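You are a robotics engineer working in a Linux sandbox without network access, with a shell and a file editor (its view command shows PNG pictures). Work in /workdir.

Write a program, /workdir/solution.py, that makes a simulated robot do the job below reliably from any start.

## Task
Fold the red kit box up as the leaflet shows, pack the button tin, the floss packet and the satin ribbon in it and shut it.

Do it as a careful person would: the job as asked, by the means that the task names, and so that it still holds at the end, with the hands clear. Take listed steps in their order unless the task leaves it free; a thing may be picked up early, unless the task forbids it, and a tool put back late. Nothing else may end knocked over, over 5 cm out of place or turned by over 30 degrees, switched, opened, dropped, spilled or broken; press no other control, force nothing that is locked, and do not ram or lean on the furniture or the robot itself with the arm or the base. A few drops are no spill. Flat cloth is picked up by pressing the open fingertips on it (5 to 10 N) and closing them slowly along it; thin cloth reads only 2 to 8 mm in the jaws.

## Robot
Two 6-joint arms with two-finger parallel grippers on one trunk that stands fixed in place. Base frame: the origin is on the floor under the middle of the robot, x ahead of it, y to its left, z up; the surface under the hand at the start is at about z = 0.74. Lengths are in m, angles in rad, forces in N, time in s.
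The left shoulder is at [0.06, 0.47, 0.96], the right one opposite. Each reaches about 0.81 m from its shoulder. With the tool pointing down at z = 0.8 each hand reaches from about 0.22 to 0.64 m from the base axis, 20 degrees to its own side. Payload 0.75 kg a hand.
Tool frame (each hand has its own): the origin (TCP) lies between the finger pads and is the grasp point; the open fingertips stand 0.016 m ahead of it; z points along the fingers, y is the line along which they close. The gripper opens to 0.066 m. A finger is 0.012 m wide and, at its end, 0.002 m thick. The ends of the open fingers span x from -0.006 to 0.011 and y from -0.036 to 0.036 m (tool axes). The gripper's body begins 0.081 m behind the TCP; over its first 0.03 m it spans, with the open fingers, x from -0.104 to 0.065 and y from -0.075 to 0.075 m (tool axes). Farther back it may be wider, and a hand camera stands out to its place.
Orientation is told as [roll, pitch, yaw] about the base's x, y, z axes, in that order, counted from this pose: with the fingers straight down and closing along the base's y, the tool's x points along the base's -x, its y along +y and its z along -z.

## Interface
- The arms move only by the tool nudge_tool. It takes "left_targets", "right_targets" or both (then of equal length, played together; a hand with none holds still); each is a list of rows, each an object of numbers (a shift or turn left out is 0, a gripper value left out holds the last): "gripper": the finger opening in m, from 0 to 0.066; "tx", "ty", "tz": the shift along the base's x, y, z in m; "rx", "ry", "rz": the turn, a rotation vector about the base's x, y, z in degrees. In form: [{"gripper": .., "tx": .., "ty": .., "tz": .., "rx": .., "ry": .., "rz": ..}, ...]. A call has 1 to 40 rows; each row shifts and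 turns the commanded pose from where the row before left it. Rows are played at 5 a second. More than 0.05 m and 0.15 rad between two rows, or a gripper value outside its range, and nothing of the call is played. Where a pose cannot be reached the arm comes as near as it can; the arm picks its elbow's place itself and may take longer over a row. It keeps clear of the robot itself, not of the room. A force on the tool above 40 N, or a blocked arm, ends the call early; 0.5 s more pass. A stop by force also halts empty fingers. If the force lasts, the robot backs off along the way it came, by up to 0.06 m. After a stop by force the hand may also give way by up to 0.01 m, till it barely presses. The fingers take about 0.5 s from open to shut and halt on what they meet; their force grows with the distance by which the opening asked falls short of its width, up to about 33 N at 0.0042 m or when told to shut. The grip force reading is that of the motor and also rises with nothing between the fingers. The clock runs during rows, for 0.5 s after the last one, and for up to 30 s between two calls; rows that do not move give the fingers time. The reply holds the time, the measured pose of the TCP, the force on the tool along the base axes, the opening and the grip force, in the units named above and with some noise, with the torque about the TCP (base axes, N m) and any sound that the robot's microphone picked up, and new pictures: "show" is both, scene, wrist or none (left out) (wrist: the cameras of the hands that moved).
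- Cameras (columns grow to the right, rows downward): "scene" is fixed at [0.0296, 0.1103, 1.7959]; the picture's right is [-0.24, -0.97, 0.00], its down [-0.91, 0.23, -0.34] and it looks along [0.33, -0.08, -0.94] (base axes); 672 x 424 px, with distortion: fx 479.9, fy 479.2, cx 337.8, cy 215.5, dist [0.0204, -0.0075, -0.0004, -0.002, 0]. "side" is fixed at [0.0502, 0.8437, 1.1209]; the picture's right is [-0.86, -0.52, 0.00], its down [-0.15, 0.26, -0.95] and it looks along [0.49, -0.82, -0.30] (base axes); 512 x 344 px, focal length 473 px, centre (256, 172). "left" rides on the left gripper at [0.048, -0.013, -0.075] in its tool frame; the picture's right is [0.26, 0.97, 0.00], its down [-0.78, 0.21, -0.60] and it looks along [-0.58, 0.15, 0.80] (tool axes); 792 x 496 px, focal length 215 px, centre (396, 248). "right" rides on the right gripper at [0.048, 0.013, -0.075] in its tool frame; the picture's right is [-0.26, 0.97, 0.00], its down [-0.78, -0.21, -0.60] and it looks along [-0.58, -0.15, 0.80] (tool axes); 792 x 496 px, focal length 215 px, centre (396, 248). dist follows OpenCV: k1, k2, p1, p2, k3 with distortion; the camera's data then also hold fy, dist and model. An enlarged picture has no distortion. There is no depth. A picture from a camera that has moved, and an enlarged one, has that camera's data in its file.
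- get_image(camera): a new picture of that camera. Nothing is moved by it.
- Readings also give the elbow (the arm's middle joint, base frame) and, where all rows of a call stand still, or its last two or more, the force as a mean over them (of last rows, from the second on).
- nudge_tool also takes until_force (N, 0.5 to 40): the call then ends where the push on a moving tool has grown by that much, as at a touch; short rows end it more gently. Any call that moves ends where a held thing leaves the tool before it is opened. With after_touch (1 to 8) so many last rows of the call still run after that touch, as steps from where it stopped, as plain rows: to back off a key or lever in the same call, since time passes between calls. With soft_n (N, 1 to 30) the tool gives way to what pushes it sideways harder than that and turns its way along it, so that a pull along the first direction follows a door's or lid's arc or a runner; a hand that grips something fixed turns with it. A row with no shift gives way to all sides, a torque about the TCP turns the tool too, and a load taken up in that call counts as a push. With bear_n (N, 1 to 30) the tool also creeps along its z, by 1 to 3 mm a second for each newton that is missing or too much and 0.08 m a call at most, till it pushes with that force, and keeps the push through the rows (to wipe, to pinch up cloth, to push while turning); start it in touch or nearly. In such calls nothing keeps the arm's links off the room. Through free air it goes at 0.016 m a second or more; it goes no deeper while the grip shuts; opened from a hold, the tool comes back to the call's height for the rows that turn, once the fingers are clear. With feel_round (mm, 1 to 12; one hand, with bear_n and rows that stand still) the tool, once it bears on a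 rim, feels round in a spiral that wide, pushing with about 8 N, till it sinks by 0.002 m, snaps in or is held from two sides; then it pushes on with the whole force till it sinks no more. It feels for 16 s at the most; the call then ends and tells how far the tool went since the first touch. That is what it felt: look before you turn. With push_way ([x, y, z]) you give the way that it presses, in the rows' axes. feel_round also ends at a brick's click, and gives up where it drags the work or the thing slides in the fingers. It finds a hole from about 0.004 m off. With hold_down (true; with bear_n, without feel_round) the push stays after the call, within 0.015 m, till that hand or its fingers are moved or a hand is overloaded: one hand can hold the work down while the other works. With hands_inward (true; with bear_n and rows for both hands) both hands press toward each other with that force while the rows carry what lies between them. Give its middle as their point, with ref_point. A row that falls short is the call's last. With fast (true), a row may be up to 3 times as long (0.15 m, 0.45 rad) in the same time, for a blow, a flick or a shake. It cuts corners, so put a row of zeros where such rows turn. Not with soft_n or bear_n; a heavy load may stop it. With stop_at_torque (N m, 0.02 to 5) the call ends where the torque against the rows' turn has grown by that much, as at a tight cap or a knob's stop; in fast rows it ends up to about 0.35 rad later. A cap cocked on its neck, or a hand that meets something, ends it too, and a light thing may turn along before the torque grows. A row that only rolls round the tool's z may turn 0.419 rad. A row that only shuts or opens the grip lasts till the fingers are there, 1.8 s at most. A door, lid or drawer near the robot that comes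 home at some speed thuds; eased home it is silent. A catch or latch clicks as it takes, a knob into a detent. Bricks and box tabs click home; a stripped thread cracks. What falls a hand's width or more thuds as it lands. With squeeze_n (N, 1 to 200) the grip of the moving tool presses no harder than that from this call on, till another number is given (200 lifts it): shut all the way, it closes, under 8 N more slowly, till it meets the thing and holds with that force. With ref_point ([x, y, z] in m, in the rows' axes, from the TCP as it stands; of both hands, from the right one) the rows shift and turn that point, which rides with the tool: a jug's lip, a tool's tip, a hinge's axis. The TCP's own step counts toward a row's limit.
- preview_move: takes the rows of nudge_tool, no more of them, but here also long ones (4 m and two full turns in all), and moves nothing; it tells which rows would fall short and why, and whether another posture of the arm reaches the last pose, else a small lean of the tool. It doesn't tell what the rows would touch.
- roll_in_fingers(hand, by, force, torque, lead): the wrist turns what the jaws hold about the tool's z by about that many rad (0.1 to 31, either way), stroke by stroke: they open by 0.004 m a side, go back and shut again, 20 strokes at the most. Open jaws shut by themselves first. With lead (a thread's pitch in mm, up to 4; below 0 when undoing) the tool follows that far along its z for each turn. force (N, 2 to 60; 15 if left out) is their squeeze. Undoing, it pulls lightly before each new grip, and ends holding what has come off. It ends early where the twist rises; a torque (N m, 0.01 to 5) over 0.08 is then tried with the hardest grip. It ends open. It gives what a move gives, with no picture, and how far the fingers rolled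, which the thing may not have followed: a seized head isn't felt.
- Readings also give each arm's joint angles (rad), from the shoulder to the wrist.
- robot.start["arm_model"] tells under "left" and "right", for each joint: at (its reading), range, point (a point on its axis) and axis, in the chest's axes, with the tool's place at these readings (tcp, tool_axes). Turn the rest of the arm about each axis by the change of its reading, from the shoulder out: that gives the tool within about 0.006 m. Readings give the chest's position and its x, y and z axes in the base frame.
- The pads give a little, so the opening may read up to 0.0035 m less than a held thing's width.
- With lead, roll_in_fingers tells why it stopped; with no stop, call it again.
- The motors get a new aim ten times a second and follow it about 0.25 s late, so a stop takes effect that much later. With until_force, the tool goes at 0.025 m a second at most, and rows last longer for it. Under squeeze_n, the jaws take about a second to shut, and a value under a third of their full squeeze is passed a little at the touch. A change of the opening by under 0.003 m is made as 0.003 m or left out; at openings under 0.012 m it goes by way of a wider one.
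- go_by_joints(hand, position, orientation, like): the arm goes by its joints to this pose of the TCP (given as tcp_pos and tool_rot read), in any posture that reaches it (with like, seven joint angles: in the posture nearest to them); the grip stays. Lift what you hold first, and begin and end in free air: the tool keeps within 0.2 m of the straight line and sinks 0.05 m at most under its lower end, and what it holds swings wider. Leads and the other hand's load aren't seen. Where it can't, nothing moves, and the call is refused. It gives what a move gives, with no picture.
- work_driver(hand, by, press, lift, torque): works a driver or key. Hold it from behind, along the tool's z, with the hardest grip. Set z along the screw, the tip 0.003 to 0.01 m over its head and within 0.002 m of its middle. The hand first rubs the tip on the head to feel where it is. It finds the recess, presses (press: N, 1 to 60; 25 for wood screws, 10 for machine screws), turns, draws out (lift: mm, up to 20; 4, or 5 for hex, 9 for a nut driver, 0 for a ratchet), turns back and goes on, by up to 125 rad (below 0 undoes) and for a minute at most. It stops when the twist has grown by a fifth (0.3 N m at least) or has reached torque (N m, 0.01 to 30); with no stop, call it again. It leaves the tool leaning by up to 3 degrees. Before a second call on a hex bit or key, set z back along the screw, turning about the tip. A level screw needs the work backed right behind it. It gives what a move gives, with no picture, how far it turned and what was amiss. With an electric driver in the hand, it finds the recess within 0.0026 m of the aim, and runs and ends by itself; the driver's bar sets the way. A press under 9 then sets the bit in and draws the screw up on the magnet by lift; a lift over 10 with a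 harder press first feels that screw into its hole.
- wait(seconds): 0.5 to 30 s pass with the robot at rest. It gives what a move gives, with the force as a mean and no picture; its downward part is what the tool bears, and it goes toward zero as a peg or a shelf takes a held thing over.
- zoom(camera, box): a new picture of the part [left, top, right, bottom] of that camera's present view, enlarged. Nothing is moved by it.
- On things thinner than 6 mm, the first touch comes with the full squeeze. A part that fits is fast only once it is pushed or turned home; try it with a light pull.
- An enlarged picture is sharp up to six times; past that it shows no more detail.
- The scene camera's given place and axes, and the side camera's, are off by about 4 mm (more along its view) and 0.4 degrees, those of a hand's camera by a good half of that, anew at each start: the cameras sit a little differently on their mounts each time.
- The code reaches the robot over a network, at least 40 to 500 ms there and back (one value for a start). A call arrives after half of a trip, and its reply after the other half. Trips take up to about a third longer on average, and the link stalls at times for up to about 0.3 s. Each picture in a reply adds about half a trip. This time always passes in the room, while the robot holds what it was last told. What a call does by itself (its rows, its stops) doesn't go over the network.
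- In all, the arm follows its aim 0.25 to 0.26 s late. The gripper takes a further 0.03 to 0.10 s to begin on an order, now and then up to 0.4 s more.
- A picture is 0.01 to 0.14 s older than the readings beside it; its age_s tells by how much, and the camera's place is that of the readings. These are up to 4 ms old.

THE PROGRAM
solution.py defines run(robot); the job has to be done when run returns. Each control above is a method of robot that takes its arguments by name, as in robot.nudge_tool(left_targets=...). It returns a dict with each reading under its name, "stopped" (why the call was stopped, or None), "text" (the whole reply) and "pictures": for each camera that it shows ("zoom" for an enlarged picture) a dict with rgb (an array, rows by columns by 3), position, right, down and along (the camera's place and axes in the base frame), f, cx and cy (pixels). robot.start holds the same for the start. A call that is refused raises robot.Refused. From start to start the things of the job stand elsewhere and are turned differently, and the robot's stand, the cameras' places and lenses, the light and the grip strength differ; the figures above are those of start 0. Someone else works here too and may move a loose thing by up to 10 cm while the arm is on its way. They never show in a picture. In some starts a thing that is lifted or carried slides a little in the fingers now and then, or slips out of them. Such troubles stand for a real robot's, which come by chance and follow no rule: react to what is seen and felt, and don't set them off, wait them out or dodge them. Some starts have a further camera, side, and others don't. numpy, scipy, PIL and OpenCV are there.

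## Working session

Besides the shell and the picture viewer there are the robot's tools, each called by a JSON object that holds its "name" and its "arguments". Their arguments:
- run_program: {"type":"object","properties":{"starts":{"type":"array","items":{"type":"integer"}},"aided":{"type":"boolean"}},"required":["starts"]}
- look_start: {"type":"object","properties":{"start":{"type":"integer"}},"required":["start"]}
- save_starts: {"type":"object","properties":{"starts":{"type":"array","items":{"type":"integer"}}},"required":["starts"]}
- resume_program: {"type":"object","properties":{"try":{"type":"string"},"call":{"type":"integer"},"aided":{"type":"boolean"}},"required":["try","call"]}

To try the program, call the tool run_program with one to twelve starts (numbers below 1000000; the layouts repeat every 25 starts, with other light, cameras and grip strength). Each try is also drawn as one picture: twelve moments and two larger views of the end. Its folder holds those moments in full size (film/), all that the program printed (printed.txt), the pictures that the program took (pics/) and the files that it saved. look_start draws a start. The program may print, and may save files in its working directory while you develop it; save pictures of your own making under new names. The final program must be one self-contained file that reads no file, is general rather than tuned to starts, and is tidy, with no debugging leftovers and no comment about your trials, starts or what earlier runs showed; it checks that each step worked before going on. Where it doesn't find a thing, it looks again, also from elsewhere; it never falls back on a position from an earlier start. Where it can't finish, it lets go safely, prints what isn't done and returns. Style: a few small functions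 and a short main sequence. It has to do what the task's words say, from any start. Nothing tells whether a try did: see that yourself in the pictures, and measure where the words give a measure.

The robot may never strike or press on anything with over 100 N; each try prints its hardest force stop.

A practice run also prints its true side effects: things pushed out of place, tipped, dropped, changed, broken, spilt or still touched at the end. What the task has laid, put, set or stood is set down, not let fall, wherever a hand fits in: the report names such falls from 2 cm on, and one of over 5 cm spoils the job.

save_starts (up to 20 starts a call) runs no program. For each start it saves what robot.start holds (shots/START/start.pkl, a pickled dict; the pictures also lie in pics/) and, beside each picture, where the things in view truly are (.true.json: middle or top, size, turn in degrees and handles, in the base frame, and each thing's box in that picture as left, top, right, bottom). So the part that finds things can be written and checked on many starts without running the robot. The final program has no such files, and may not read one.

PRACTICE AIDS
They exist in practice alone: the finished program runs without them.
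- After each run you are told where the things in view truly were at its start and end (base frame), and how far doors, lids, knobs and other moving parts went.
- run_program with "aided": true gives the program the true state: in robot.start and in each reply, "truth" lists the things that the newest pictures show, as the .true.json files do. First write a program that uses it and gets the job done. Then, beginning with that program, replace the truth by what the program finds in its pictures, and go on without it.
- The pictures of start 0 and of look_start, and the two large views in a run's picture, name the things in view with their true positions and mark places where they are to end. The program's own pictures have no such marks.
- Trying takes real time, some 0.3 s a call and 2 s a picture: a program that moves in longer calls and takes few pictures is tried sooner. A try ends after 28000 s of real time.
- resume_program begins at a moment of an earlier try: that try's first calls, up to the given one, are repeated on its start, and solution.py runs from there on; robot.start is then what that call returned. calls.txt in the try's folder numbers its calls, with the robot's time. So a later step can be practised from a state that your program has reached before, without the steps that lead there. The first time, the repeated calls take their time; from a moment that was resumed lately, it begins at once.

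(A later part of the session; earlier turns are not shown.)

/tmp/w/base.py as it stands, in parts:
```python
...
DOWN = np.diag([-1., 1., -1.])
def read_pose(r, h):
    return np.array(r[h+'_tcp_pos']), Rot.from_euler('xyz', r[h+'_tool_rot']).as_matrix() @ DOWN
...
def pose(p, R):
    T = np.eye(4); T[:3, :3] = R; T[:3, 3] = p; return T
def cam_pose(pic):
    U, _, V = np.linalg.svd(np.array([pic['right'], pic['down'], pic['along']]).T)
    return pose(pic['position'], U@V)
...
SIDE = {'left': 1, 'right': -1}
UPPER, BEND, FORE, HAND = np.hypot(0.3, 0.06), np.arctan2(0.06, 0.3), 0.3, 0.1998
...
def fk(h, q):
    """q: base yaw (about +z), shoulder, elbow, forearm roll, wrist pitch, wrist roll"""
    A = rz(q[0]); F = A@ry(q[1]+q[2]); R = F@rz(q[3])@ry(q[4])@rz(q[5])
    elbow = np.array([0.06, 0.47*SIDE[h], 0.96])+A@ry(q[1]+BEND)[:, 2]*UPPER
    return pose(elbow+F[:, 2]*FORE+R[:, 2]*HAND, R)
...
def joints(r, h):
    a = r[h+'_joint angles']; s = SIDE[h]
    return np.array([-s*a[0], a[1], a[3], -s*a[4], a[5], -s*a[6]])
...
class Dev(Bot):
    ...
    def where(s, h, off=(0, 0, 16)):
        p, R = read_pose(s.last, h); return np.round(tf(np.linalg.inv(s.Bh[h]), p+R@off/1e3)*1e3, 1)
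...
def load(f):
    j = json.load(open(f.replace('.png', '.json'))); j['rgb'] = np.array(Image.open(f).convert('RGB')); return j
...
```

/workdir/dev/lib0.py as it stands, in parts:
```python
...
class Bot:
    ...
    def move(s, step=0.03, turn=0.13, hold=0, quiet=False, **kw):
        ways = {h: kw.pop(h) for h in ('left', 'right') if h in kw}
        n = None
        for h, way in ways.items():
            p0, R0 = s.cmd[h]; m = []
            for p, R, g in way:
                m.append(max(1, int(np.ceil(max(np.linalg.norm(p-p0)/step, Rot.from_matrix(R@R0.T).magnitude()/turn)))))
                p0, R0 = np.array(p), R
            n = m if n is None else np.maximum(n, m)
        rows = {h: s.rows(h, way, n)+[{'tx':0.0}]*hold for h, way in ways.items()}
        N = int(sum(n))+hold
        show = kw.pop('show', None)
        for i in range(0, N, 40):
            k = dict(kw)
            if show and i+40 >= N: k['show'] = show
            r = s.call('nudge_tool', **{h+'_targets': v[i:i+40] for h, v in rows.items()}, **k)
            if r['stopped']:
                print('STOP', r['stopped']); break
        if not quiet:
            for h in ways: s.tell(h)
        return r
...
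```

View /tmp/a.png

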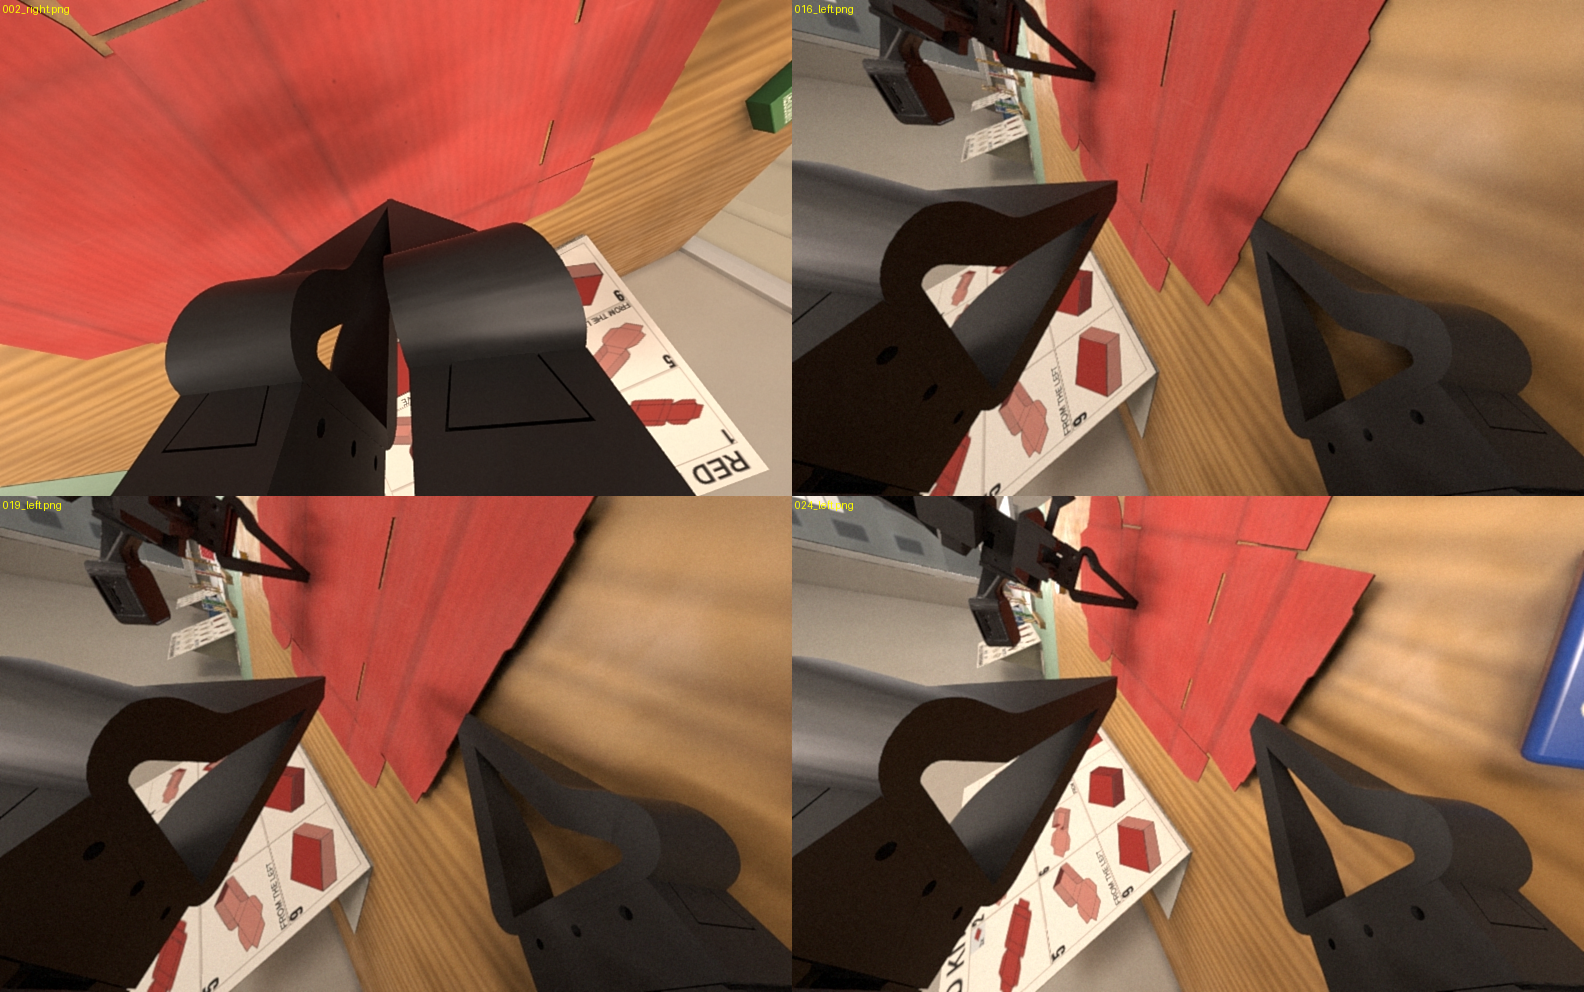

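```bash
cd /workdir
cat > /tmp/w/cal8.py <<'E'
exec(open('/tmp/w/base.py').read())
np.set_printoptions(precision=4, suppress=True, linewidth=200)
S=pickle.load(open('/workdir/shots/0/start.pkl','rb'))
for h in SIDE: print([ (j['range']) for j in S['arm_model'][h]['joints']] if 'joints' in S['arm_model'][h] else S['arm_model'][h])
D=[]
for st in (0,1,6): D+=pickle.load(open(f'/workdir/runs/011_start{st}/cal.pkl','rb'))[1]
E=np.array([np.r_[read_pose(d[3],d[0])[0]-fk(d[0],joints(d[3],d[0]))[:3,3]] for d in D]); print(E.mean(0)*1e3,E.std(0)*1e3)
Z=np.array([fk(d[0],joints(d[3],d[0]))[:3,2] for d in D])
A=np.concatenate([np.c_[z,np.eye(3)] for z in Z]); c=np.linalg.lstsq(A,E.ravel(),rcond=None)[0]; print(c*1e3,(E.ravel()-A@c).std()*1e3)
for h in SIDE:
    M=np.array([np.linalg.inv(pose(*read_pose(d[3],h)))@cam_pose(d[4]) for d in D if d[0]==h][:26]); print(M.mean(0),M.std(0)[:3,3])
print(D[0][4].keys()); print({k:v for k,v in D[0][4].items() if k!='rgb'})
log=pickle.load(open('/workdir/runs/010_start0/log.pkl','rb'))
for n,k,r in log:
    if n=='get_image': print(r.keys(), r['text']); break
for n,k,r in log:
    if r.get('stopped'): print(r['text'][:600]); break
E
python3 /tmp/w/cal8.py; cat runs/010_start0/calls.txt | head -5
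```

```text
{'at': [0.4002, 0.33126, 0.0, 1.41773, 0.00122, 1.41389, 0.39636], 'range': [[-3.05433, 3.05433], [-1.81514, 1.22173], [0.0, 0.0], [0.03491, 3.10669], [-3.05433, 3.05433], [-1.8326, 2.19911], [-3.05433, 3.05433]], 'point': [[0.06, 0.47, -0.048], [0.06, 0.47, 0.0], [0.06, 0.47, 0.0], [0.2017, 0.4101, 0.2643], [0.383, 0.3334, 0.2289], [0.4736, 0.295, 0.2112], [0.4715, 0.2958, 0.1064]], 'axis': [[0.0, 0.0, -1.0], [0.3896, 0.921, 0.0], [0.0, 0.0, 0.0], [0.3896, 0.921, 0.0], [-0.9064, 0.3834, 0.1772], [0.3894, 0.9211, -0.0012], [0.02, -0.0072, 0.9998]], 'slides': [False, False, False, False, False, False, False], 'tcp': [0.4697, 0.2965, 0.0115], 'tool_axes': [[-0.9998, 0.0028, 0.0193], [0.0029, 1.0, 0.0071], [-0.0192, 0.0072, -0.9998]]}
{'at': [0.91822, 0.34523, 0.0, 1.19625, 0.00105, 1.62455, 0.91124], 'range': [[-3.05433, 3.05433], [-1.81514, 1.22173], [0.0, 0.0], [0.03491, 3.10669], [-3.05433, 3.05433], [-1.8326, 2.19911], [-3.05433, 3.05433]], 'point': [[0.06, -0.47, -0.0481], [0.06, -0.47, 0.0], [0.06, -0.47, 0.0], [0.1557, -0.3448, 0.2622], [0.277, -0.186, 0.268], [0.3377, -0.1066, 0.271], [0.3361, -0.1085, 0.1662]], 'axis': [[0.0, 0.0, 1.0], [-0.7946, 0.6072, 0.0], [0.0, 0.0, 0.0], [-0.7946, 0.6072, 0.0], [0.6069, 0.7942, 0.0294], [-0.7946, 0.6071, 0.0011], [-0.0157, -0.0187, -0.9997]], 'slides': [False, False, False, False, False, False, False], 'tcp': [0.3347, -0.1103, 0.0713], 'tool_axes': [[-0.9999, -0.0062, 0.015], [-0.0064, 0.9998, -0.0186], [-0.0149, -0.0187, -0.9997]]}
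[-0.2164 -0.0181  0.3331] [0.2977 0.3713 0.3605]
[-0.0457 -0.2135 -0.0168  0.2904] 0.34456856243386214
[[ 0.2572 -0.7756 -0.5765  0.0483]
 [ 0.9664  0.2062  0.1537 -0.0142]
 [-0.0004 -0.5966  0.8025 -0.0752]
 [ 0.      0.      0.      1.    ]] [0.0003 0.0002 0.0002]
[[-0.2547 -0.776  -0.5771  0.0481]
 [ 0.967  -0.2043 -0.1521  0.0129]
 [ 0.0002 -0.5968  0.8024 -0.0746]
 [ 0.      0.      0.      1.    ]] [0.0002 0.0001 0.0002]
dict_keys(['position', 'right', 'down', 'along', 'f', 'cx', 'cy', 'age_s', 'rgb'])
{'position': array([0.3516, 0.2392, 0.9185]), 'right': array([0.6985, 0.5764, 0.4242]), 'down': array([ 0.4538, -0.8151,  0.3603]), 'along': array([ 0.5533, -0.0592, -0.8309]), 'f': 215.1, 'cx': 396.0, 'cy': 248.0, 'age_s': 0.015}
dict_keys(['stopped', 'text', 'taken', 'truth', 'pictures']) taken
clock: 61.4
left_tcp_pos: [0.4313, 0.1971, 0.7655]
left_tool_rot: [0.272, -0.012, -0.128]
left_wrist_force: [-1.4, 1.2, 4.6]
left_wrist_torque: [-0.25, -0.02, -0.01]
left_gripper_width: 0.0655
left_grip_force: 0.0
left_joint angles: [0.733, 0.75, 0.0, 1.47, -0.26, 1.086, 0.747]
left_elbow: [0.2441, 0.3041, 1.1391]
right_tcp_pos: [0.3985, -0.0217, 0.7584]
right_tool_rot: [0.241, -0.313, -0.03]
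right_wrist_force: [-0.4, -2.4, 3.7]
right_wrist_torque: [0.04, 0.04, 0.06]
right_gripper_width: 0.0
right_grip_force: 26.2
right_joint angles: [0.967, 0.785, 0.0, 1.457, -0.239, 0.538, 1.141]
right_elbow
1 2.4 s nudge_tool
2 2.6 s get_image
3 2.8 s get_image
4 4.0 s nudge_tool
5 5.5 s nudge_tool
```

```bash
mkdir -p /workdir/src; cd /workdir/src; cat > a_geom.py <<'E'
"""Fold the red kit box, pack the tin, the floss and the ribbon, and shut it.

Lengths are in mm and angles in degrees, except joint angles (rad).
"""
import cv2
import numpy as np
from scipy.optimize import least_squares
from scipy.spatial.transform import Rotation

TABLE = 740.0
X, Y, Z = np.eye(3)
inv, norm = np.linalg.inv, np.linalg.norm


class Trouble(Exception):
    """A step did not work."""


# ---------------------------------------------------------------- geometry

def unit(v):
    return np.asarray(v, float) / norm(v)


def pose(p=(0, 0, 0), R=np.eye(3)):
    T = np.eye(4)
    T[:3, :3], T[:3, 3] = R, p
    return T


def carry(T, points):
    return np.asarray(points) @ T[:3, :3].T + T[:3, 3]


def twist(x):
    """Pose from a shift and a rotation vector in degrees."""
    return pose(x[:3], cv2.Rodrigues(np.radians(np.asarray(x[3:6], float)))[0])


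def turn(axis, angle, about=(0, 0, 0)):
    T = twist([0, 0, 0, *(angle * unit(axis))])
    return pose(about - T[:3, :3] @ about, T[:3, :3])


def rotation_between(A, B):
    return np.degrees(Rotation.from_matrix(B[:3, :3] @ A[:3, :3].T).as_rotvec())


def blend(A, B, share):
    R = twist([0, 0, 0, *(share * rotation_between(A, B))])[:3, :3] @ A[:3, :3]
    return pose(A[:3, 3] + share * (B[:3, 3] - A[:3, 3]), R)


def raised(T, by):
    return pose(by * Z) @ T

E
cat > b_arm.py <<'E'

# -------------------------------------------------------------------- arms

UPPER_ARM, ELBOW_BEND, FOREARM, HAND = np.hypot(300, 60), np.arctan2(60, 300), 300.0, 200.0
JOINT_LOW = np.array([-3.0, -1.7, 0.3, -2.8, 0.25, -2.95])
JOINT_HIGH = np.array([3.0, 1.19, 3.0, 2.8, 2.1, 2.95])
JOINT_LAG = np.array([6, 11, 7.5, 3, 2.5, 5]) * 1e-3
OPEN, SHUT = 66.0, 0.0
ROW_TIME = 0.2


def about_y(a):
    return np.array([[np.cos(a), 0, np.sin(a)], [0, 1, 0], [-np.sin(a), 0, np.cos(a)]])


def about_z(a):
    return np.array([[np.cos(a), -np.sin(a), 0], [np.sin(a), np.cos(a), 0], [0, 0, 1]])


def tool_axes(back, bulge):
    """Tool axes with the wrist toward `back` and the gripper's bulky side toward `bulge`."""
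    z = -unit(back)
    y = unit(np.cross(bulge, z))
    return np.array([np.cross(y, z), y, z]).T


def fingertip(R, opening, finger=None, toward=None):
    """Offset from the TCP to the tips' middle, to one finger's tip, or to its foremost corner."""
    y = 0.0 if finger is None else np.sign(R[:, 1] @ finger) * opening / 2
    x = 2.0 if toward is None else 2.0 + 5.5 * np.clip(5 * R[:, 0] @ unit(toward), -1, 1)
    return R @ [x, y, 16.0]


class Arm:
    """One arm: its kinematics, its calibration and the moves that it makes."""

    def __init__(self, robot, name):
        self.robot, self.name = robot, name
        self.side = 1 if name == "left" else -1
        self.shoulder = np.array([60.0, 470.0 * self.side, 960.0])
        self.zero, self.mount = np.zeros(6), np.eye(4)
        self.drag = np.array([0, 1.0, 0, 0, 0, 0])
        self.take_readings(robot.start)
        self.planned = self.joints
        self.aim = self.forward(self.command(self.planned))

    def take_readings(self, reply):
        a, s = reply[self.name + "_joint angles"], self.side
        self.joints = np.array([-s * a[0], a[1], a[3], -s * a[4], a[5], -s * a[6]])
        self.opening = 1000 * reply[self.name + "_gripper_width"]

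    def forward(self, q):
        forearm = about_z(q[0]) @ about_y(q[1] + q[2])
        R = forearm @ about_z(q[3]) @ about_y(q[4]) @ about_z(q[5])
        elbow = self.shoulder + about_z(q[0]) @ about_y(q[1] + ELBOW_BEND)[:, 2] * UPPER_ARM
        return pose(elbow + forearm[:, 2] * FOREARM + R[:, 2] * HAND, R)

    def inverse(self, T):
        """The joint readings that put the tool at T, or None if it is out of reach."""
        w = T[:3, 3] - T[:3, 2] * HAND - self.shoulder
        d = norm(w)
        if not 100 < d < UPPER_ARM + FOREARM:
            return None
        lift = np.arccos((UPPER_ARM ** 2 + d ** 2 - FOREARM ** 2) / (2 * UPPER_ARM * d))
        elbow = np.arccos((UPPER_ARM ** 2 + FOREARM ** 2 - d ** 2) / (2 * UPPER_ARM * FOREARM))
        q = [np.arctan2(w[1], w[0]), np.arccos(w[2] / d) - lift - ELBOW_BEND, np.pi - elbow + ELBOW_BEND]
        M = (about_z(q[0]) @ about_y(q[1] + q[2])).T @ T[:3, :3]
        q += [np.arctan2(M[1, 2], M[0, 2]), np.arccos(np.clip(M[2, 2], -1, 1)), np.arctan2(M[2, 1], -M[2, 0])]
        q = np.array(q) - self.zero
        return q if np.all((JOINT_LOW < q) & (q < JOINT_HIGH)) else None

    def reaches(self, *poses):
        return all(self.inverse(T) is not None for T in poses)

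    def solve(self, T):
        q = self.inverse(T)
        if q is None:
            raise Trouble(f"the {self.name} hand can't reach {T[:3, 3].round()}")
        return q

    @property
    def goal(self):
        return self.forward(self.planned + self.zero)

    @property
    def tool(self):
        return self.forward(self.joints + self.zero)

    def command(self, q):
        """The joint command that, with sag and friction, brings the joints to q."""
        out = self.forward(q)[:2, 2] @ [np.cos(q[0]), np.sin(q[0])]
        upper, fore = np.sin(q[1] + ELBOW_BEND), np.sin(q[1] + q[2])
        sag = [0, 5.2 * upper + 24.5 * fore + 6.1 * out, 2.9 * fore + 1.3 * out, 0, 4.8 * out, 0]
        return q - 1e-3 * np.array(sag) + JOINT_LAG * self.drag

    def line(self, start, *poses):
        """Joint path along straight lines from `start` through the poses."""
        path = []
        for A, B in zip((start, *poses), poses):
            steps = 1 + int(max(norm(B[:3, 3] - A[:3, 3]) / 6, norm(rotation_between(A, B)) / 3))
            path += [self.solve(blend(A, B, (k + 1) / steps)) for k in range(steps)]
        return path

    def rows(self, path, speeds):
        """Rows that follow a joint path with a gentle start and end."""
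        path = np.array([self.planned, *path])
        tools = [self.forward(q) for q in path]
        shift = norm(np.diff([T[:3, 3] for T in tools], axis=0), axis=1) / speeds
        swing = np.array([norm(rotation_between(A, B)) for A, B in zip(tools, tools[1:])]) / 30
        spin = abs(np.diff(path, axis=0)).max(axis=1) / 0.7
        clock = np.r_[0, np.cumsum(np.max([shift, swing, spin], axis=0) + 1e-9)]
        count = int(np.ceil(clock[-1] / ROW_TIME)) + 2
        k = np.arange(count)
        pace = np.cumsum(np.minimum(1, np.minimum((k + 1) / 2, (count - k) / 4)))
        rows = []
        for t in pace / pace[-1] * clock[-1]:
            q = np.array([np.interp(t, clock, column) for column in path.T])
            self.drag = np.clip(self.drag + (q - self.planned) / 0.005, -1, 1)
            T = self.forward(self.command(q))
            step = np.r_[(T[:3, 3] - self.aim[:3, 3]) / 1000, rotation_between(self.aim, T)]
            parts = 1 + int(max(norm(step[:3]) / 0.049, norm(step[3:]) / 8.5))
            rows += [dict(zip(("tx", "ty", "tz", "rx", "ry", "rz"), (step / parts).tolist()))] * parts
            self.planned, self.aim = q, T
        return rows

    def send(self, rows, **options):
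        for k in range(0, len(rows), 40):
            reply = self.robot.nudge_tool(**{self.name + "_targets": rows[k:k + 40]}, **options)
            self.take_readings(reply)
            if reply["stopped"]:
                self.planned, self.drag = self.joints, np.zeros(6)
                self.aim = self.forward(self.command(self.planned))
                raise Trouble(f"the {self.name} arm was stopped: {reply['stopped']}")

    def go(self, *poses, speed=50):
        """Straight lines through the poses."""
        self.send(self.rows(self.line(self.goal, *poses), speed))

    def fly(self, T, opening=None, height=90, way_in=Z):
        """Up, over through free air, and in to T against the direction `way_in`."""
        here = self.goal
        top = TABLE + height + 16
        above = pose(way_in * max(0, (top - T[2, 3]) / way_in[2])) @ T
        up = self.line(here, raised(here, max(0, top - here[2, 3])))
        over = list(np.linspace(up[-1], self.solve(above), 30)[1:])
        down = self.line(above, T)
        rows = self.rows(up + over + down, np.repeat([120, 200, 120], [len(up), len(over), len(down)]))
        if opening is not None:
            clear = min(len(rows) - 1, 2 + len(up) // 4)
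            rows[clear] = dict(rows[clear], gripper=opening / 1000)
        self.send(rows)
        slack = self.joints - self.planned
        self.aim = self.forward(self.command(self.planned) + 0.3 * slack)

    def grip(self, opening, squeeze=200):
        """Set the fingers, and return the opening that they came to."""
        self.send([{"gripper": opening / 1000}, {"tx": 0.0}], squeeze_n=squeeze)
        return self.opening

E
cat > c_box.py <<'E'

# ----------------------------------------------------------------- the box
# Box axes: x toward the far side, y toward the front wall, z up, origin in the
# middle of the base. With the lid on the left, that frame is a mirror image.

CARD = 1.6


def mirrored(outline):
    return [(-x, y) for x, y in reversed(outline)]


def both_halves(outline):
    return outline + mirrored(outline)


def box_panels():
    """name: (parent, direction away from the crease, place of the crease, flat outline)"""
    panels = {
        "base": (None, Y, 0, both_halves([(81, -84.6), (81, 84.6)])),
        "front": ("base", Y, 84.6, both_halves([(81.7, 84.6), (81.7, 136.6)])),
        "rim": ("front", Y, 136.6, both_halves([(78.5, 136.6), (78.5, 141.5)])),
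        "inner": ("rim", Y, 141.5, both_halves([(78.5, 141.5), (75.4, 191.5), (62.4, 191.5),
                                                (59.8, 193.6), (29, 193.6), (26.5, 191.5)])),
        "back": ("base", -Y, 84.6, both_halves([(80.8, -136.4), (80.8, -84.6)])),
        "lid": ("back", -Y, 136.4, both_halves([(77.6, -298.5), (77.6, -136.4)])),
        "flap": ("lid", -Y, 298.5, both_halves([(61.3, -343.3), (73.5, -298.5)])),
    }
    side = [(81, -82.2), (133, -82.2), (133, 82.2), (81, 82.2)]
    front_ear = [(131.3, 82.2), (131.3, 122.5), (121, 141.8), (83.4, 141.8), (83.4, 82.2)]
    back_ear = [(83.5, -82.2), (83.5, -138.9), (121.4, -138.9), (131.3, -119.5), (131.3, -82.2)]
    wing = [(77.6, -294.3), (122.3, -276.3), (122.3, -190.7), (113.3, -173.2), (104, -158.9),
            (95, -149.2), (85.5, -143), (77.6, -141.5)]
    for end, out, shape in (("far", X, list), ("near", -X, mirrored)):
        panels[end + " side"] = ("base", out, 81, shape(side))
        panels[end + " front ear"] = (end + " side", Y, 82.2, shape(front_ear))
        panels[end + " back ear"] = (end + " side", -Y, 82.2, shape(back_ear))
        panels[end + " wing"] = ("lid", out, 77.6, shape(wing))
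    return panels


PANELS = box_panels()
SLOT = [(26.3, 78), (26.3, 82), (63.3, 82), (63.3, 78)]
SLOTS = [SLOT, mirrored(SLOT)]


class Box:
    """Where the box lies, and how far each crease is folded."""

    def __init__(self, frame, angles=None):
        self.frame = frame
        self.angles = dict(angles or dict.fromkeys(PANELS, 0.0))

    def folded(self, angles):
        return Box(self.frame, {**self.angles, **angles})

    def panel(self, name):
        """The transform from the flat blank to where this panel is now."""
        parent, out, crease, _ = PANELS[name]
        if parent is None:
            return self.frame
        return self.panel(parent) @ turn(np.cross(out, Z), self.angles[name], out * crease)

    def spot(self, name, along, out, above=0.0):
        """A place on a panel: along its crease, out from it, and above its inner face's plane."""
        _, direction, crease, _ = PANELS[name]
        sideways = abs(np.cross(direction, Z))
        return carry(self.panel(name), sideways * along + direction * (crease + out) + Z * above)

    def way(self, direction, name="base"):
        return self.panel(name)[:3, :3] @ direction

    def axes(self, lean, bulge):
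        """Tool axes with the wrist leaning by so many degrees toward the box's x and y."""
        return tool_axes(self.way([*np.tan(np.radians(lean)), 1]), self.way(bulge))


def lying_at(x, y, yaw, hand_side):
    """Frame of a box whose front wall faces the left (+1) or the right (-1) arm."""
    return pose((x, y, TABLE + CARD / 2), about_z(np.radians(yaw)) @ np.diag([1, hand_side, 1]))

E
```

```text
(no output)
```

```bash
cd /workdir/src; cat > d_vision.py <<'E'

# ------------------------------------------------------------------ vision

class View:
    """A picture with its camera."""

    def __init__(self, picture):
        self.rgb = picture["rgb"]
        U, _, V = np.linalg.svd(np.array([picture["right"], picture["down"], picture["along"]]).T)
        self.camera = pose(1000 * np.array(picture["position"]), U @ V)
        self.focal = np.array([picture["f"], picture.get("fy", picture["f"])])
        self.centre = np.array([picture["cx"], picture["cy"]]) - 0.5
        self.dist = picture.get("dist", [0] * 5)
        self.log = np.log(cv2.GaussianBlur(self.rgb.astype("f"), (0, 0), 0.7) + 6)
        self.redness = self.log @ np.float32([1, -1.5, 0.5])

    def project(self, points, camera=None):
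        p = carry(inv(self.camera if camera is None else camera), points)
        x, y = np.moveaxis(p[..., :2] / np.maximum(p[..., 2:], 1), -1, 0)
        k1, k2, p1, p2, k3 = self.dist
        r = np.minimum(x * x + y * y, 2)
        s = 1 + r * (k1 + r * (k2 + r * k3))
        bent = [x * s + 2 * p1 * x * y + p2 * (r + 2 * x * x), y * s + p1 * (r + 2 * y * y) + 2 * p2 * x * y]
        return np.stack(bent, -1) * self.focal + self.centre

    def shows(self, pixels):
        return np.all((pixels > 1) & (pixels < np.array(self.rgb.shape[1::-1]) - 2), axis=-1)


def sample(image, pixels):
    return cv2.remap(image, pixels.astype("f"), None, cv2.INTER_LINEAR, borderMode=cv2.BORDER_REPLICATE)


def outline_samples(spacing=3.0):
    """Points along all panels' edges: the panel's number, the point, the outward normal."""
    found = []
    for number, (name, (_, _, _, outline)) in enumerate(PANELS.items()):
        for corners, sign in [(outline, 1)] + [(slot[::-1], -1) for slot in SLOTS if name == "base"]:
            corners = np.c_[corners, np.zeros(len(corners))]
            for a, b in zip(corners, np.roll(corners, -1, 0)):
                count = int(norm(b - a) / spacing)
                normal = sign * np.cross(unit(b - a), Z)
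                found += [(number, a + (b - a) * (k + 0.5) / count, normal) for k in range(count)]
    return [np.array(column) for column in zip(*found)]


def blank_map():
    """The flat blank at two pixels a millimetre: each panel's number, and -1 beside it."""
    chart = np.full((1600, 1600), -1, np.int16)
    shapes = [(panel[3], number) for number, panel in enumerate(PANELS.values())] + [(s, -1) for s in SLOTS]
    for corners, number in shapes:
        cv2.fillPoly(chart, [np.int32(np.round(2 * np.array(corners) + 800))], number)
    return chart


EDGE_PANEL, EDGE_POINT, EDGE_NORMAL = outline_samples()
BLANK = blank_map()


def first_hit(frames, eye, points):
    """The panel that each ray from the eye through a point meets first (-1: none), and how far off."""
    panel, depth = np.full(len(points), -1), np.full(len(points), np.inf)
    for number, frame in enumerate(inv(frames)):
        start, ray = carry(frame, eye), (points - eye) @ frame[:3, :3].T
        t = -start[2] / (ray[:, 2] + 1e-9)
        column, row = np.clip(2 * (start + t[:, None] * ray)[:, :2] + 800.5, 0, 1599).astype(int).T
        hit = (BLANK[row, column] == number) & (t > 0) & (t < depth)
        panel[hit], depth[hit] = number, t[hit]
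    return panel, depth


def panel_frames(box):
    return np.array([box.panel(name) for name in PANELS])


def placed(frames, points, which=slice(None)):
    T = frames[EDGE_PANEL[which]]
    return np.einsum("nij,nj->ni", T[:, :3, :3], points) + T[:, :3, 3]


def visible_edges(view, camera, box):
    """The edge samples that should show: indices, flat points, pixels, normals, card behind them."""
    frames, eye = panel_frames(box), camera[:3, 3]
    middle, faces = placed(frames, EDGE_POINT), frames[EDGE_PANEL, :3, 2]
    facing = np.sum(faces * (eye - middle), axis=1) / norm(eye - middle, axis=1)
    flat = EDGE_POINT + np.sign(facing)[:, None] * Z * CARD / 2
    pixels = view.project(placed(frames, flat), camera)
    along = view.project(placed(frames, flat + np.cross(Z, EDGE_NORMAL)), camera) - pixels
    outward = view.project(placed(frames, flat + EDGE_NORMAL), camera) - pixels
    normals = along[:, ::-1] * [1, -1] / (norm(along, axis=1)[:, None] + 1e-9)
    normals *= np.sign(np.sum(normals * outward, axis=1))[:, None]
    hidden = first_hit(frames, eye, placed(frames, EDGE_POINT - EDGE_NORMAL))[1] < 0.995
    behind = first_hit(frames, eye, placed(frames, EDGE_POINT + 3 * EDGE_NORMAL))[0]
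    alike = (behind >= 0) & (abs(np.sum(faces * frames[behind, :3, 2], axis=1)) > 0.9)
    ahead = carry(inv(camera), middle)[:, 2] > 20
    which = np.flatnonzero(ahead & view.shows(pixels) & ~hidden & ~alike & (abs(facing) > 0.08))
    return which, flat[which], pixels[which], normals[which], behind[which] >= 0


def edge_offsets(view, pixels, normals, on_card, reach):
    """How far along each normal the picture has the card's edge; NaN where it has none."""
    steps = np.arange(-reach - 2, reach + 2.1, 0.5)
    line = pixels[:, None] + steps[None, :, None] * normals[:, None]
    red, light, inside = sample(view.redness, line), sample(view.log[..., 0], line), view.shows(line)
    card = inside & (red > 0.45)
    lit = inside & (light > np.log(70))
    border = card[:, :-8] & lit[:, :-8] & lit[:, 8:] & (red[:, :-8] - red[:, 8:] > 0.3)
    fold = card[:, :-8] & card[:, 8:] & (abs(light[:, :-8] - light[:, 8:]) > 0.08)
    slope = np.where(on_card[:, None], fold * abs(light[:, 3:-5] - light[:, 5:-3]),
                     border * (red[:, 3:-5] - red[:, 5:-3]))
    steps, index = steps[4:-4], np.arange(len(pixels))
    best = np.argmax(slope * np.exp(-0.5 * (steps / reach) ** 2), axis=1)
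    around = np.arange(-2, 3)
    weight = np.maximum(slope[index[:, None], np.clip(best[:, None] + around, 0, len(steps) - 1)], 0) ** 2
    offsets = steps[best] + 0.5 * weight @ around / (weight.sum(axis=1) + 1e-9)
    return np.where(slope[index, best] > 0.03, offsets, np.nan)


def fit_edges(view, model, sigma, reaches=(30, 20, 12, 8, 5, 3, 3)):
    """Fit model(x) -> (camera, box) to the picture. Returns x, its spread, and the samples that match."""
    sigma = np.array(sigma, float)
    x, spread, matched = 0 * sigma, sigma, np.array([], int)
    for reach in reaches:
        which, flat, pixels, normals, on_card = visible_edges(view, *model(x))
        if len(which) < 10:
            break
        offsets = edge_offsets(view, pixels, normals, on_card, reach)
        ok = ~np.isnan(offsets)
        slopes = []
        for nudge in 0.01 * np.eye(len(x)):
            camera, box = model(x + nudge)
            moved = view.project(placed(panel_frames(box), flat[ok], which[ok]), camera) - pixels[ok]
            slopes.append(np.sum(moved * normals[ok], axis=1) / 0.01)
        J, step, scale = np.array(slopes).T, 0 * x, max(0.8, reach / 5)
        for _ in range(8):
            error = offsets[ok] - J @ step
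            weight = np.where(on_card[ok], 0.1, 0.25) / (scale ** 2 + error ** 2)
            covariance = inv(J.T @ (weight[:, None] * J) + np.diag(sigma ** -2))
            step = covariance @ (J.T @ (weight * offsets[ok]) - x / sigma ** 2)
        x, spread, matched = x + step, np.sqrt(np.diag(covariance)), which[ok][abs(error) < 1.5]
    return x, spread, matched


def camera_from_blank(view, box):
    """The camera's pose as the flat blank shows it, or None if too little of it is seen."""
    pivot = view.camera @ pose(90 * Z)

    def model(x):
        return pivot @ twist(x) @ pose(-90 * Z), box

    x, spread, matched = fit_edges(view, model, [15, 15, 15, 4, 4, 4])
    return model(x)[0] if len(matched) > 100 and spread[:3].max() < 1.5 else None


# The table as seen from above: rows run along x and columns along y.
MAP_STEP = 2.5
MAP_X, MAP_Y = np.arange(0, 900, MAP_STEP), np.arange(-750, 750, MAP_STEP)
MAP = np.stack(np.meshgrid(MAP_X, MAP_Y, indexing="ij"), -1)


def from_above(view, height=0.0):
    """The picture's log colours laid on a level plane; zero where it shows nothing."""
    points = np.dstack([MAP, np.full(MAP.shape[:2], TABLE + height)])
    pixels = view.project(points)
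    seen = view.shows(pixels) & (carry(inv(view.camera), points)[..., 2] > 20)
    return sample(view.log, pixels) * seen[..., None]


def find_blank(view):
    """The flat blank in a picture of the whole table, or None."""
    colours = from_above(view, CARD)
    red = colours @ [1, -1.5, 0.5] > 0.55
    votes = np.where(red, 1.0, -1.0 * (colours[..., 0] > np.log(80))).astype("f")
    shape = cv2.resize((BLANK >= 0).astype("f"), (320, 320), interpolation=cv2.INTER_AREA)
    votes = cv2.copyMakeBorder(votes, 160, 160, 160, 160, cv2.BORDER_CONSTANT)
    trials = []
    for side in (1, -1):
        for yaw in np.arange(-90, 90, 2.0):
            template = cv2.warpAffine(shape.T[:, ::side], cv2.getRotationMatrix2D((159.5, 159.5), yaw, 1), (320, 320))
            _, score, _, (column, row) = cv2.minMaxLoc(cv2.matchTemplate(votes, template, cv2.TM_CCORR))
            trials.append((score / shape.sum(), row * MAP_STEP, MAP_Y[0] + column * MAP_STEP, yaw, side))
    score, *place = max(trials)
    return Box(lying_at(*place)) if score > 0.6 else None

E
cat > /tmp/w/t1.py <<'E'
import glob,json,pickle,time
from PIL import Image
for f in 'a_geom b_arm c_box d_vision'.split(): exec(open(f'/workdir/src/{f}.py').read())
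np.set_printoptions(precision=1, suppress=True, linewidth=200)
for s in range(12):
    S=pickle.load(open(f'/workdir/shots/{s}/start.pkl','rb')); v=View(S['pictures']['scene'])
    j=json.load(open(f'/workdir/shots/{s}/pics/000_scene.true.json')); t=[t for t in j if t['name']=='red kit box']
    t0=time.time(); b=find_blank(v)
    if b is None: print(s,None); continue
    def model(x): return v.camera, Box(turn(Z,x[2],b.frame[:3,3])@pose([x[0],x[1],0])@b.frame)
    x,sp,m=fit_edges(v,model,[10,10,3],(6,4,3,3)); B=model(x)[1].frame
    print(s,b.frame[:2,3],B[:2,3],round(np.degrees(np.arctan2(B[1,0],B[0,0])),1),round(np.linalg.det(B)),len(m),t and (t[0]['centre'],t[0]['yaw']),round(time.time()-t0,1))
E
python3 /tmp/w/t1.py
```

```text
Traceback (most recent call last):
  File "/tmp/w/t1.py", line 7, in <module>
    j=json.load(open(f'/workdir/shots/{s}/pics/000_scene.true.json')); t=[t for t in j if t['name']=='red kit box']
                                                                                          ~^^^^^^^^
TypeError: string indices must be integers, not 'str'
```

```bash
cd /workdir; sed -i "s/for t in j if/for t in j['things'] if/" /tmp/w/t1.py; python3 /tmp/w/t1.py
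```

```text
0 [402.5  27.5] [402.4  26.7] -4.9 1 528 ([0.405, 0.036, 0.741], 175.0) 1.7
1 [460.  30.] [460.4  29.3] 5.8 1 453 ([0.461, 0.03, 0.741], -174.0) 1.6
2 [380.  85.] [378.6  85.3] -19.1 1 512 ([0.369, 0.084, 0.741], 161.0) 1.6
3 [500. 205.] [501.  202.5] -18.8 1 470 ([0.502, 0.2, 0.741], 161.0) 1.7
4 None
5 [450.   87.5] [449.   85.8] 3.8 -1 501 ([0.452, 0.09, 0.741], 4.0) 1.5
6 [440.  -67.5] [440.1 -67.7] 4.9 -1 427 ([0.443, -0.066, 0.741], 5.0) 1.5
7 [462.5  72.5] [459.4  70.8] 4.7 1 573 ([0.459, 0.079, 0.741], -176.0) 1.6
8 [362.5 115. ] [362.2 115.1] -39.9 -1 482 ([0.357, 0.119, 0.741], -40.0) 1.7
9 [447.5 -52.5] [446.1 -53.7] 10.4 -1 396 ([0.436, -0.056, 0.741], 11.0) 1.6
10 [475.  30.] [475.2  29.3] 6.1 1 491 ([0.483, 0.045, 0.741], -174.0) 1.6
11 [437.5 215. ] [435.9 214.2] -11.3 1 518 ([0.436, 0.205, 0.741], 169.0) 1.5
```

```bash
cd /workdir; cat > /tmp/w/t2.py <<'E'
import glob,json,pickle,time
from PIL import Image
for f in 'a_geom b_arm c_box d_vision'.split(): exec(open(f'/workdir/src/{f}.py').read())
np.set_printoptions(precision=2, suppress=True, linewidth=200)
for s in range(12):
    S=pickle.load(open(f'/workdir/shots/{s}/start.pkl','rb')); v=View(S['pictures']['scene'])
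    T={t['name']:t for f in glob.glob(f'/workdir/shots/{s}/pics/*.true.json') for t in json.load(open(f))['things']}
    c=from_above(v); out=[]
    def stat(m):
        L=c[m&(c[...,0]>np.log(60))]; 
        return np.r_[np.exp(np.median(L[:,0])), np.median(L[:,0]-L[:,1]), np.median(L[:,1]-L[:,2]), np.percentile(L@[1,-1.5,.5],[10,50,90])] if len(L) else 0
    near=lambda n,r: norm(MAP-1000*np.array(T[n]['centre'][:2]),axis=-1)<r
    print(s,'card',stat(near('red kit box',70)),'wood',stat((abs(MAP[...,0]-650)<80)&(abs(MAP[...,1]+330)<80)))
E
python3 /tmp/w/t2.py
```

```text
0 card [201.61   0.91   0.18   0.79   0.82   0.85] wood [89.28  0.1   0.12  0.03  0.05  0.07]
1 card [154.21   0.88   0.18   0.76   0.8    0.83] wood [145.61   0.27   0.48   0.02   0.03   0.04]
2 card [176.94   0.87   0.18   0.74   0.78   0.81] wood [144.27   0.31   0.55   0.02   0.03   0.04]
3 card [152.33   0.92   0.13   0.81   0.85   0.89] wood [155.73   0.31   0.47   0.06   0.08   0.09]
4 card [155.69   0.86   0.14   0.75   0.79   0.82] wood [156.11   0.25   0.47   0.     0.02   0.03]
5 card [155.99   0.86   0.14   0.75   0.79   0.82] wood [116.31   0.26   0.46   0.02   0.03   0.04]
6 card [144.17   0.89   0.18   0.75   0.79   0.83] wood [122.09   0.32   0.57   0.02   0.03   0.04]
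7 card [172.85   0.95   0.21   0.8    0.84   0.88] wood [182.19   0.29   0.42   0.07   0.08   0.09]
8 card [169.92   0.88   0.13   0.78   0.81   0.85] wood [161.43   0.29   0.47   0.05   0.05   0.06]
9 card [156.     0.88   0.14   0.09   0.8    0.85] wood [148.01   0.31   0.49   0.05   0.06   0.07]
10 card [167.89   0.84   0.07   0.77   0.81   0.84] wood [154.83   0.26   0.41   0.04   0.05   0.59]
11 card [161.08   0.89   0.18   0.76   0.8    0.83] wood [144.96   0.31   0.54   0.03   0.04   0.05]
```

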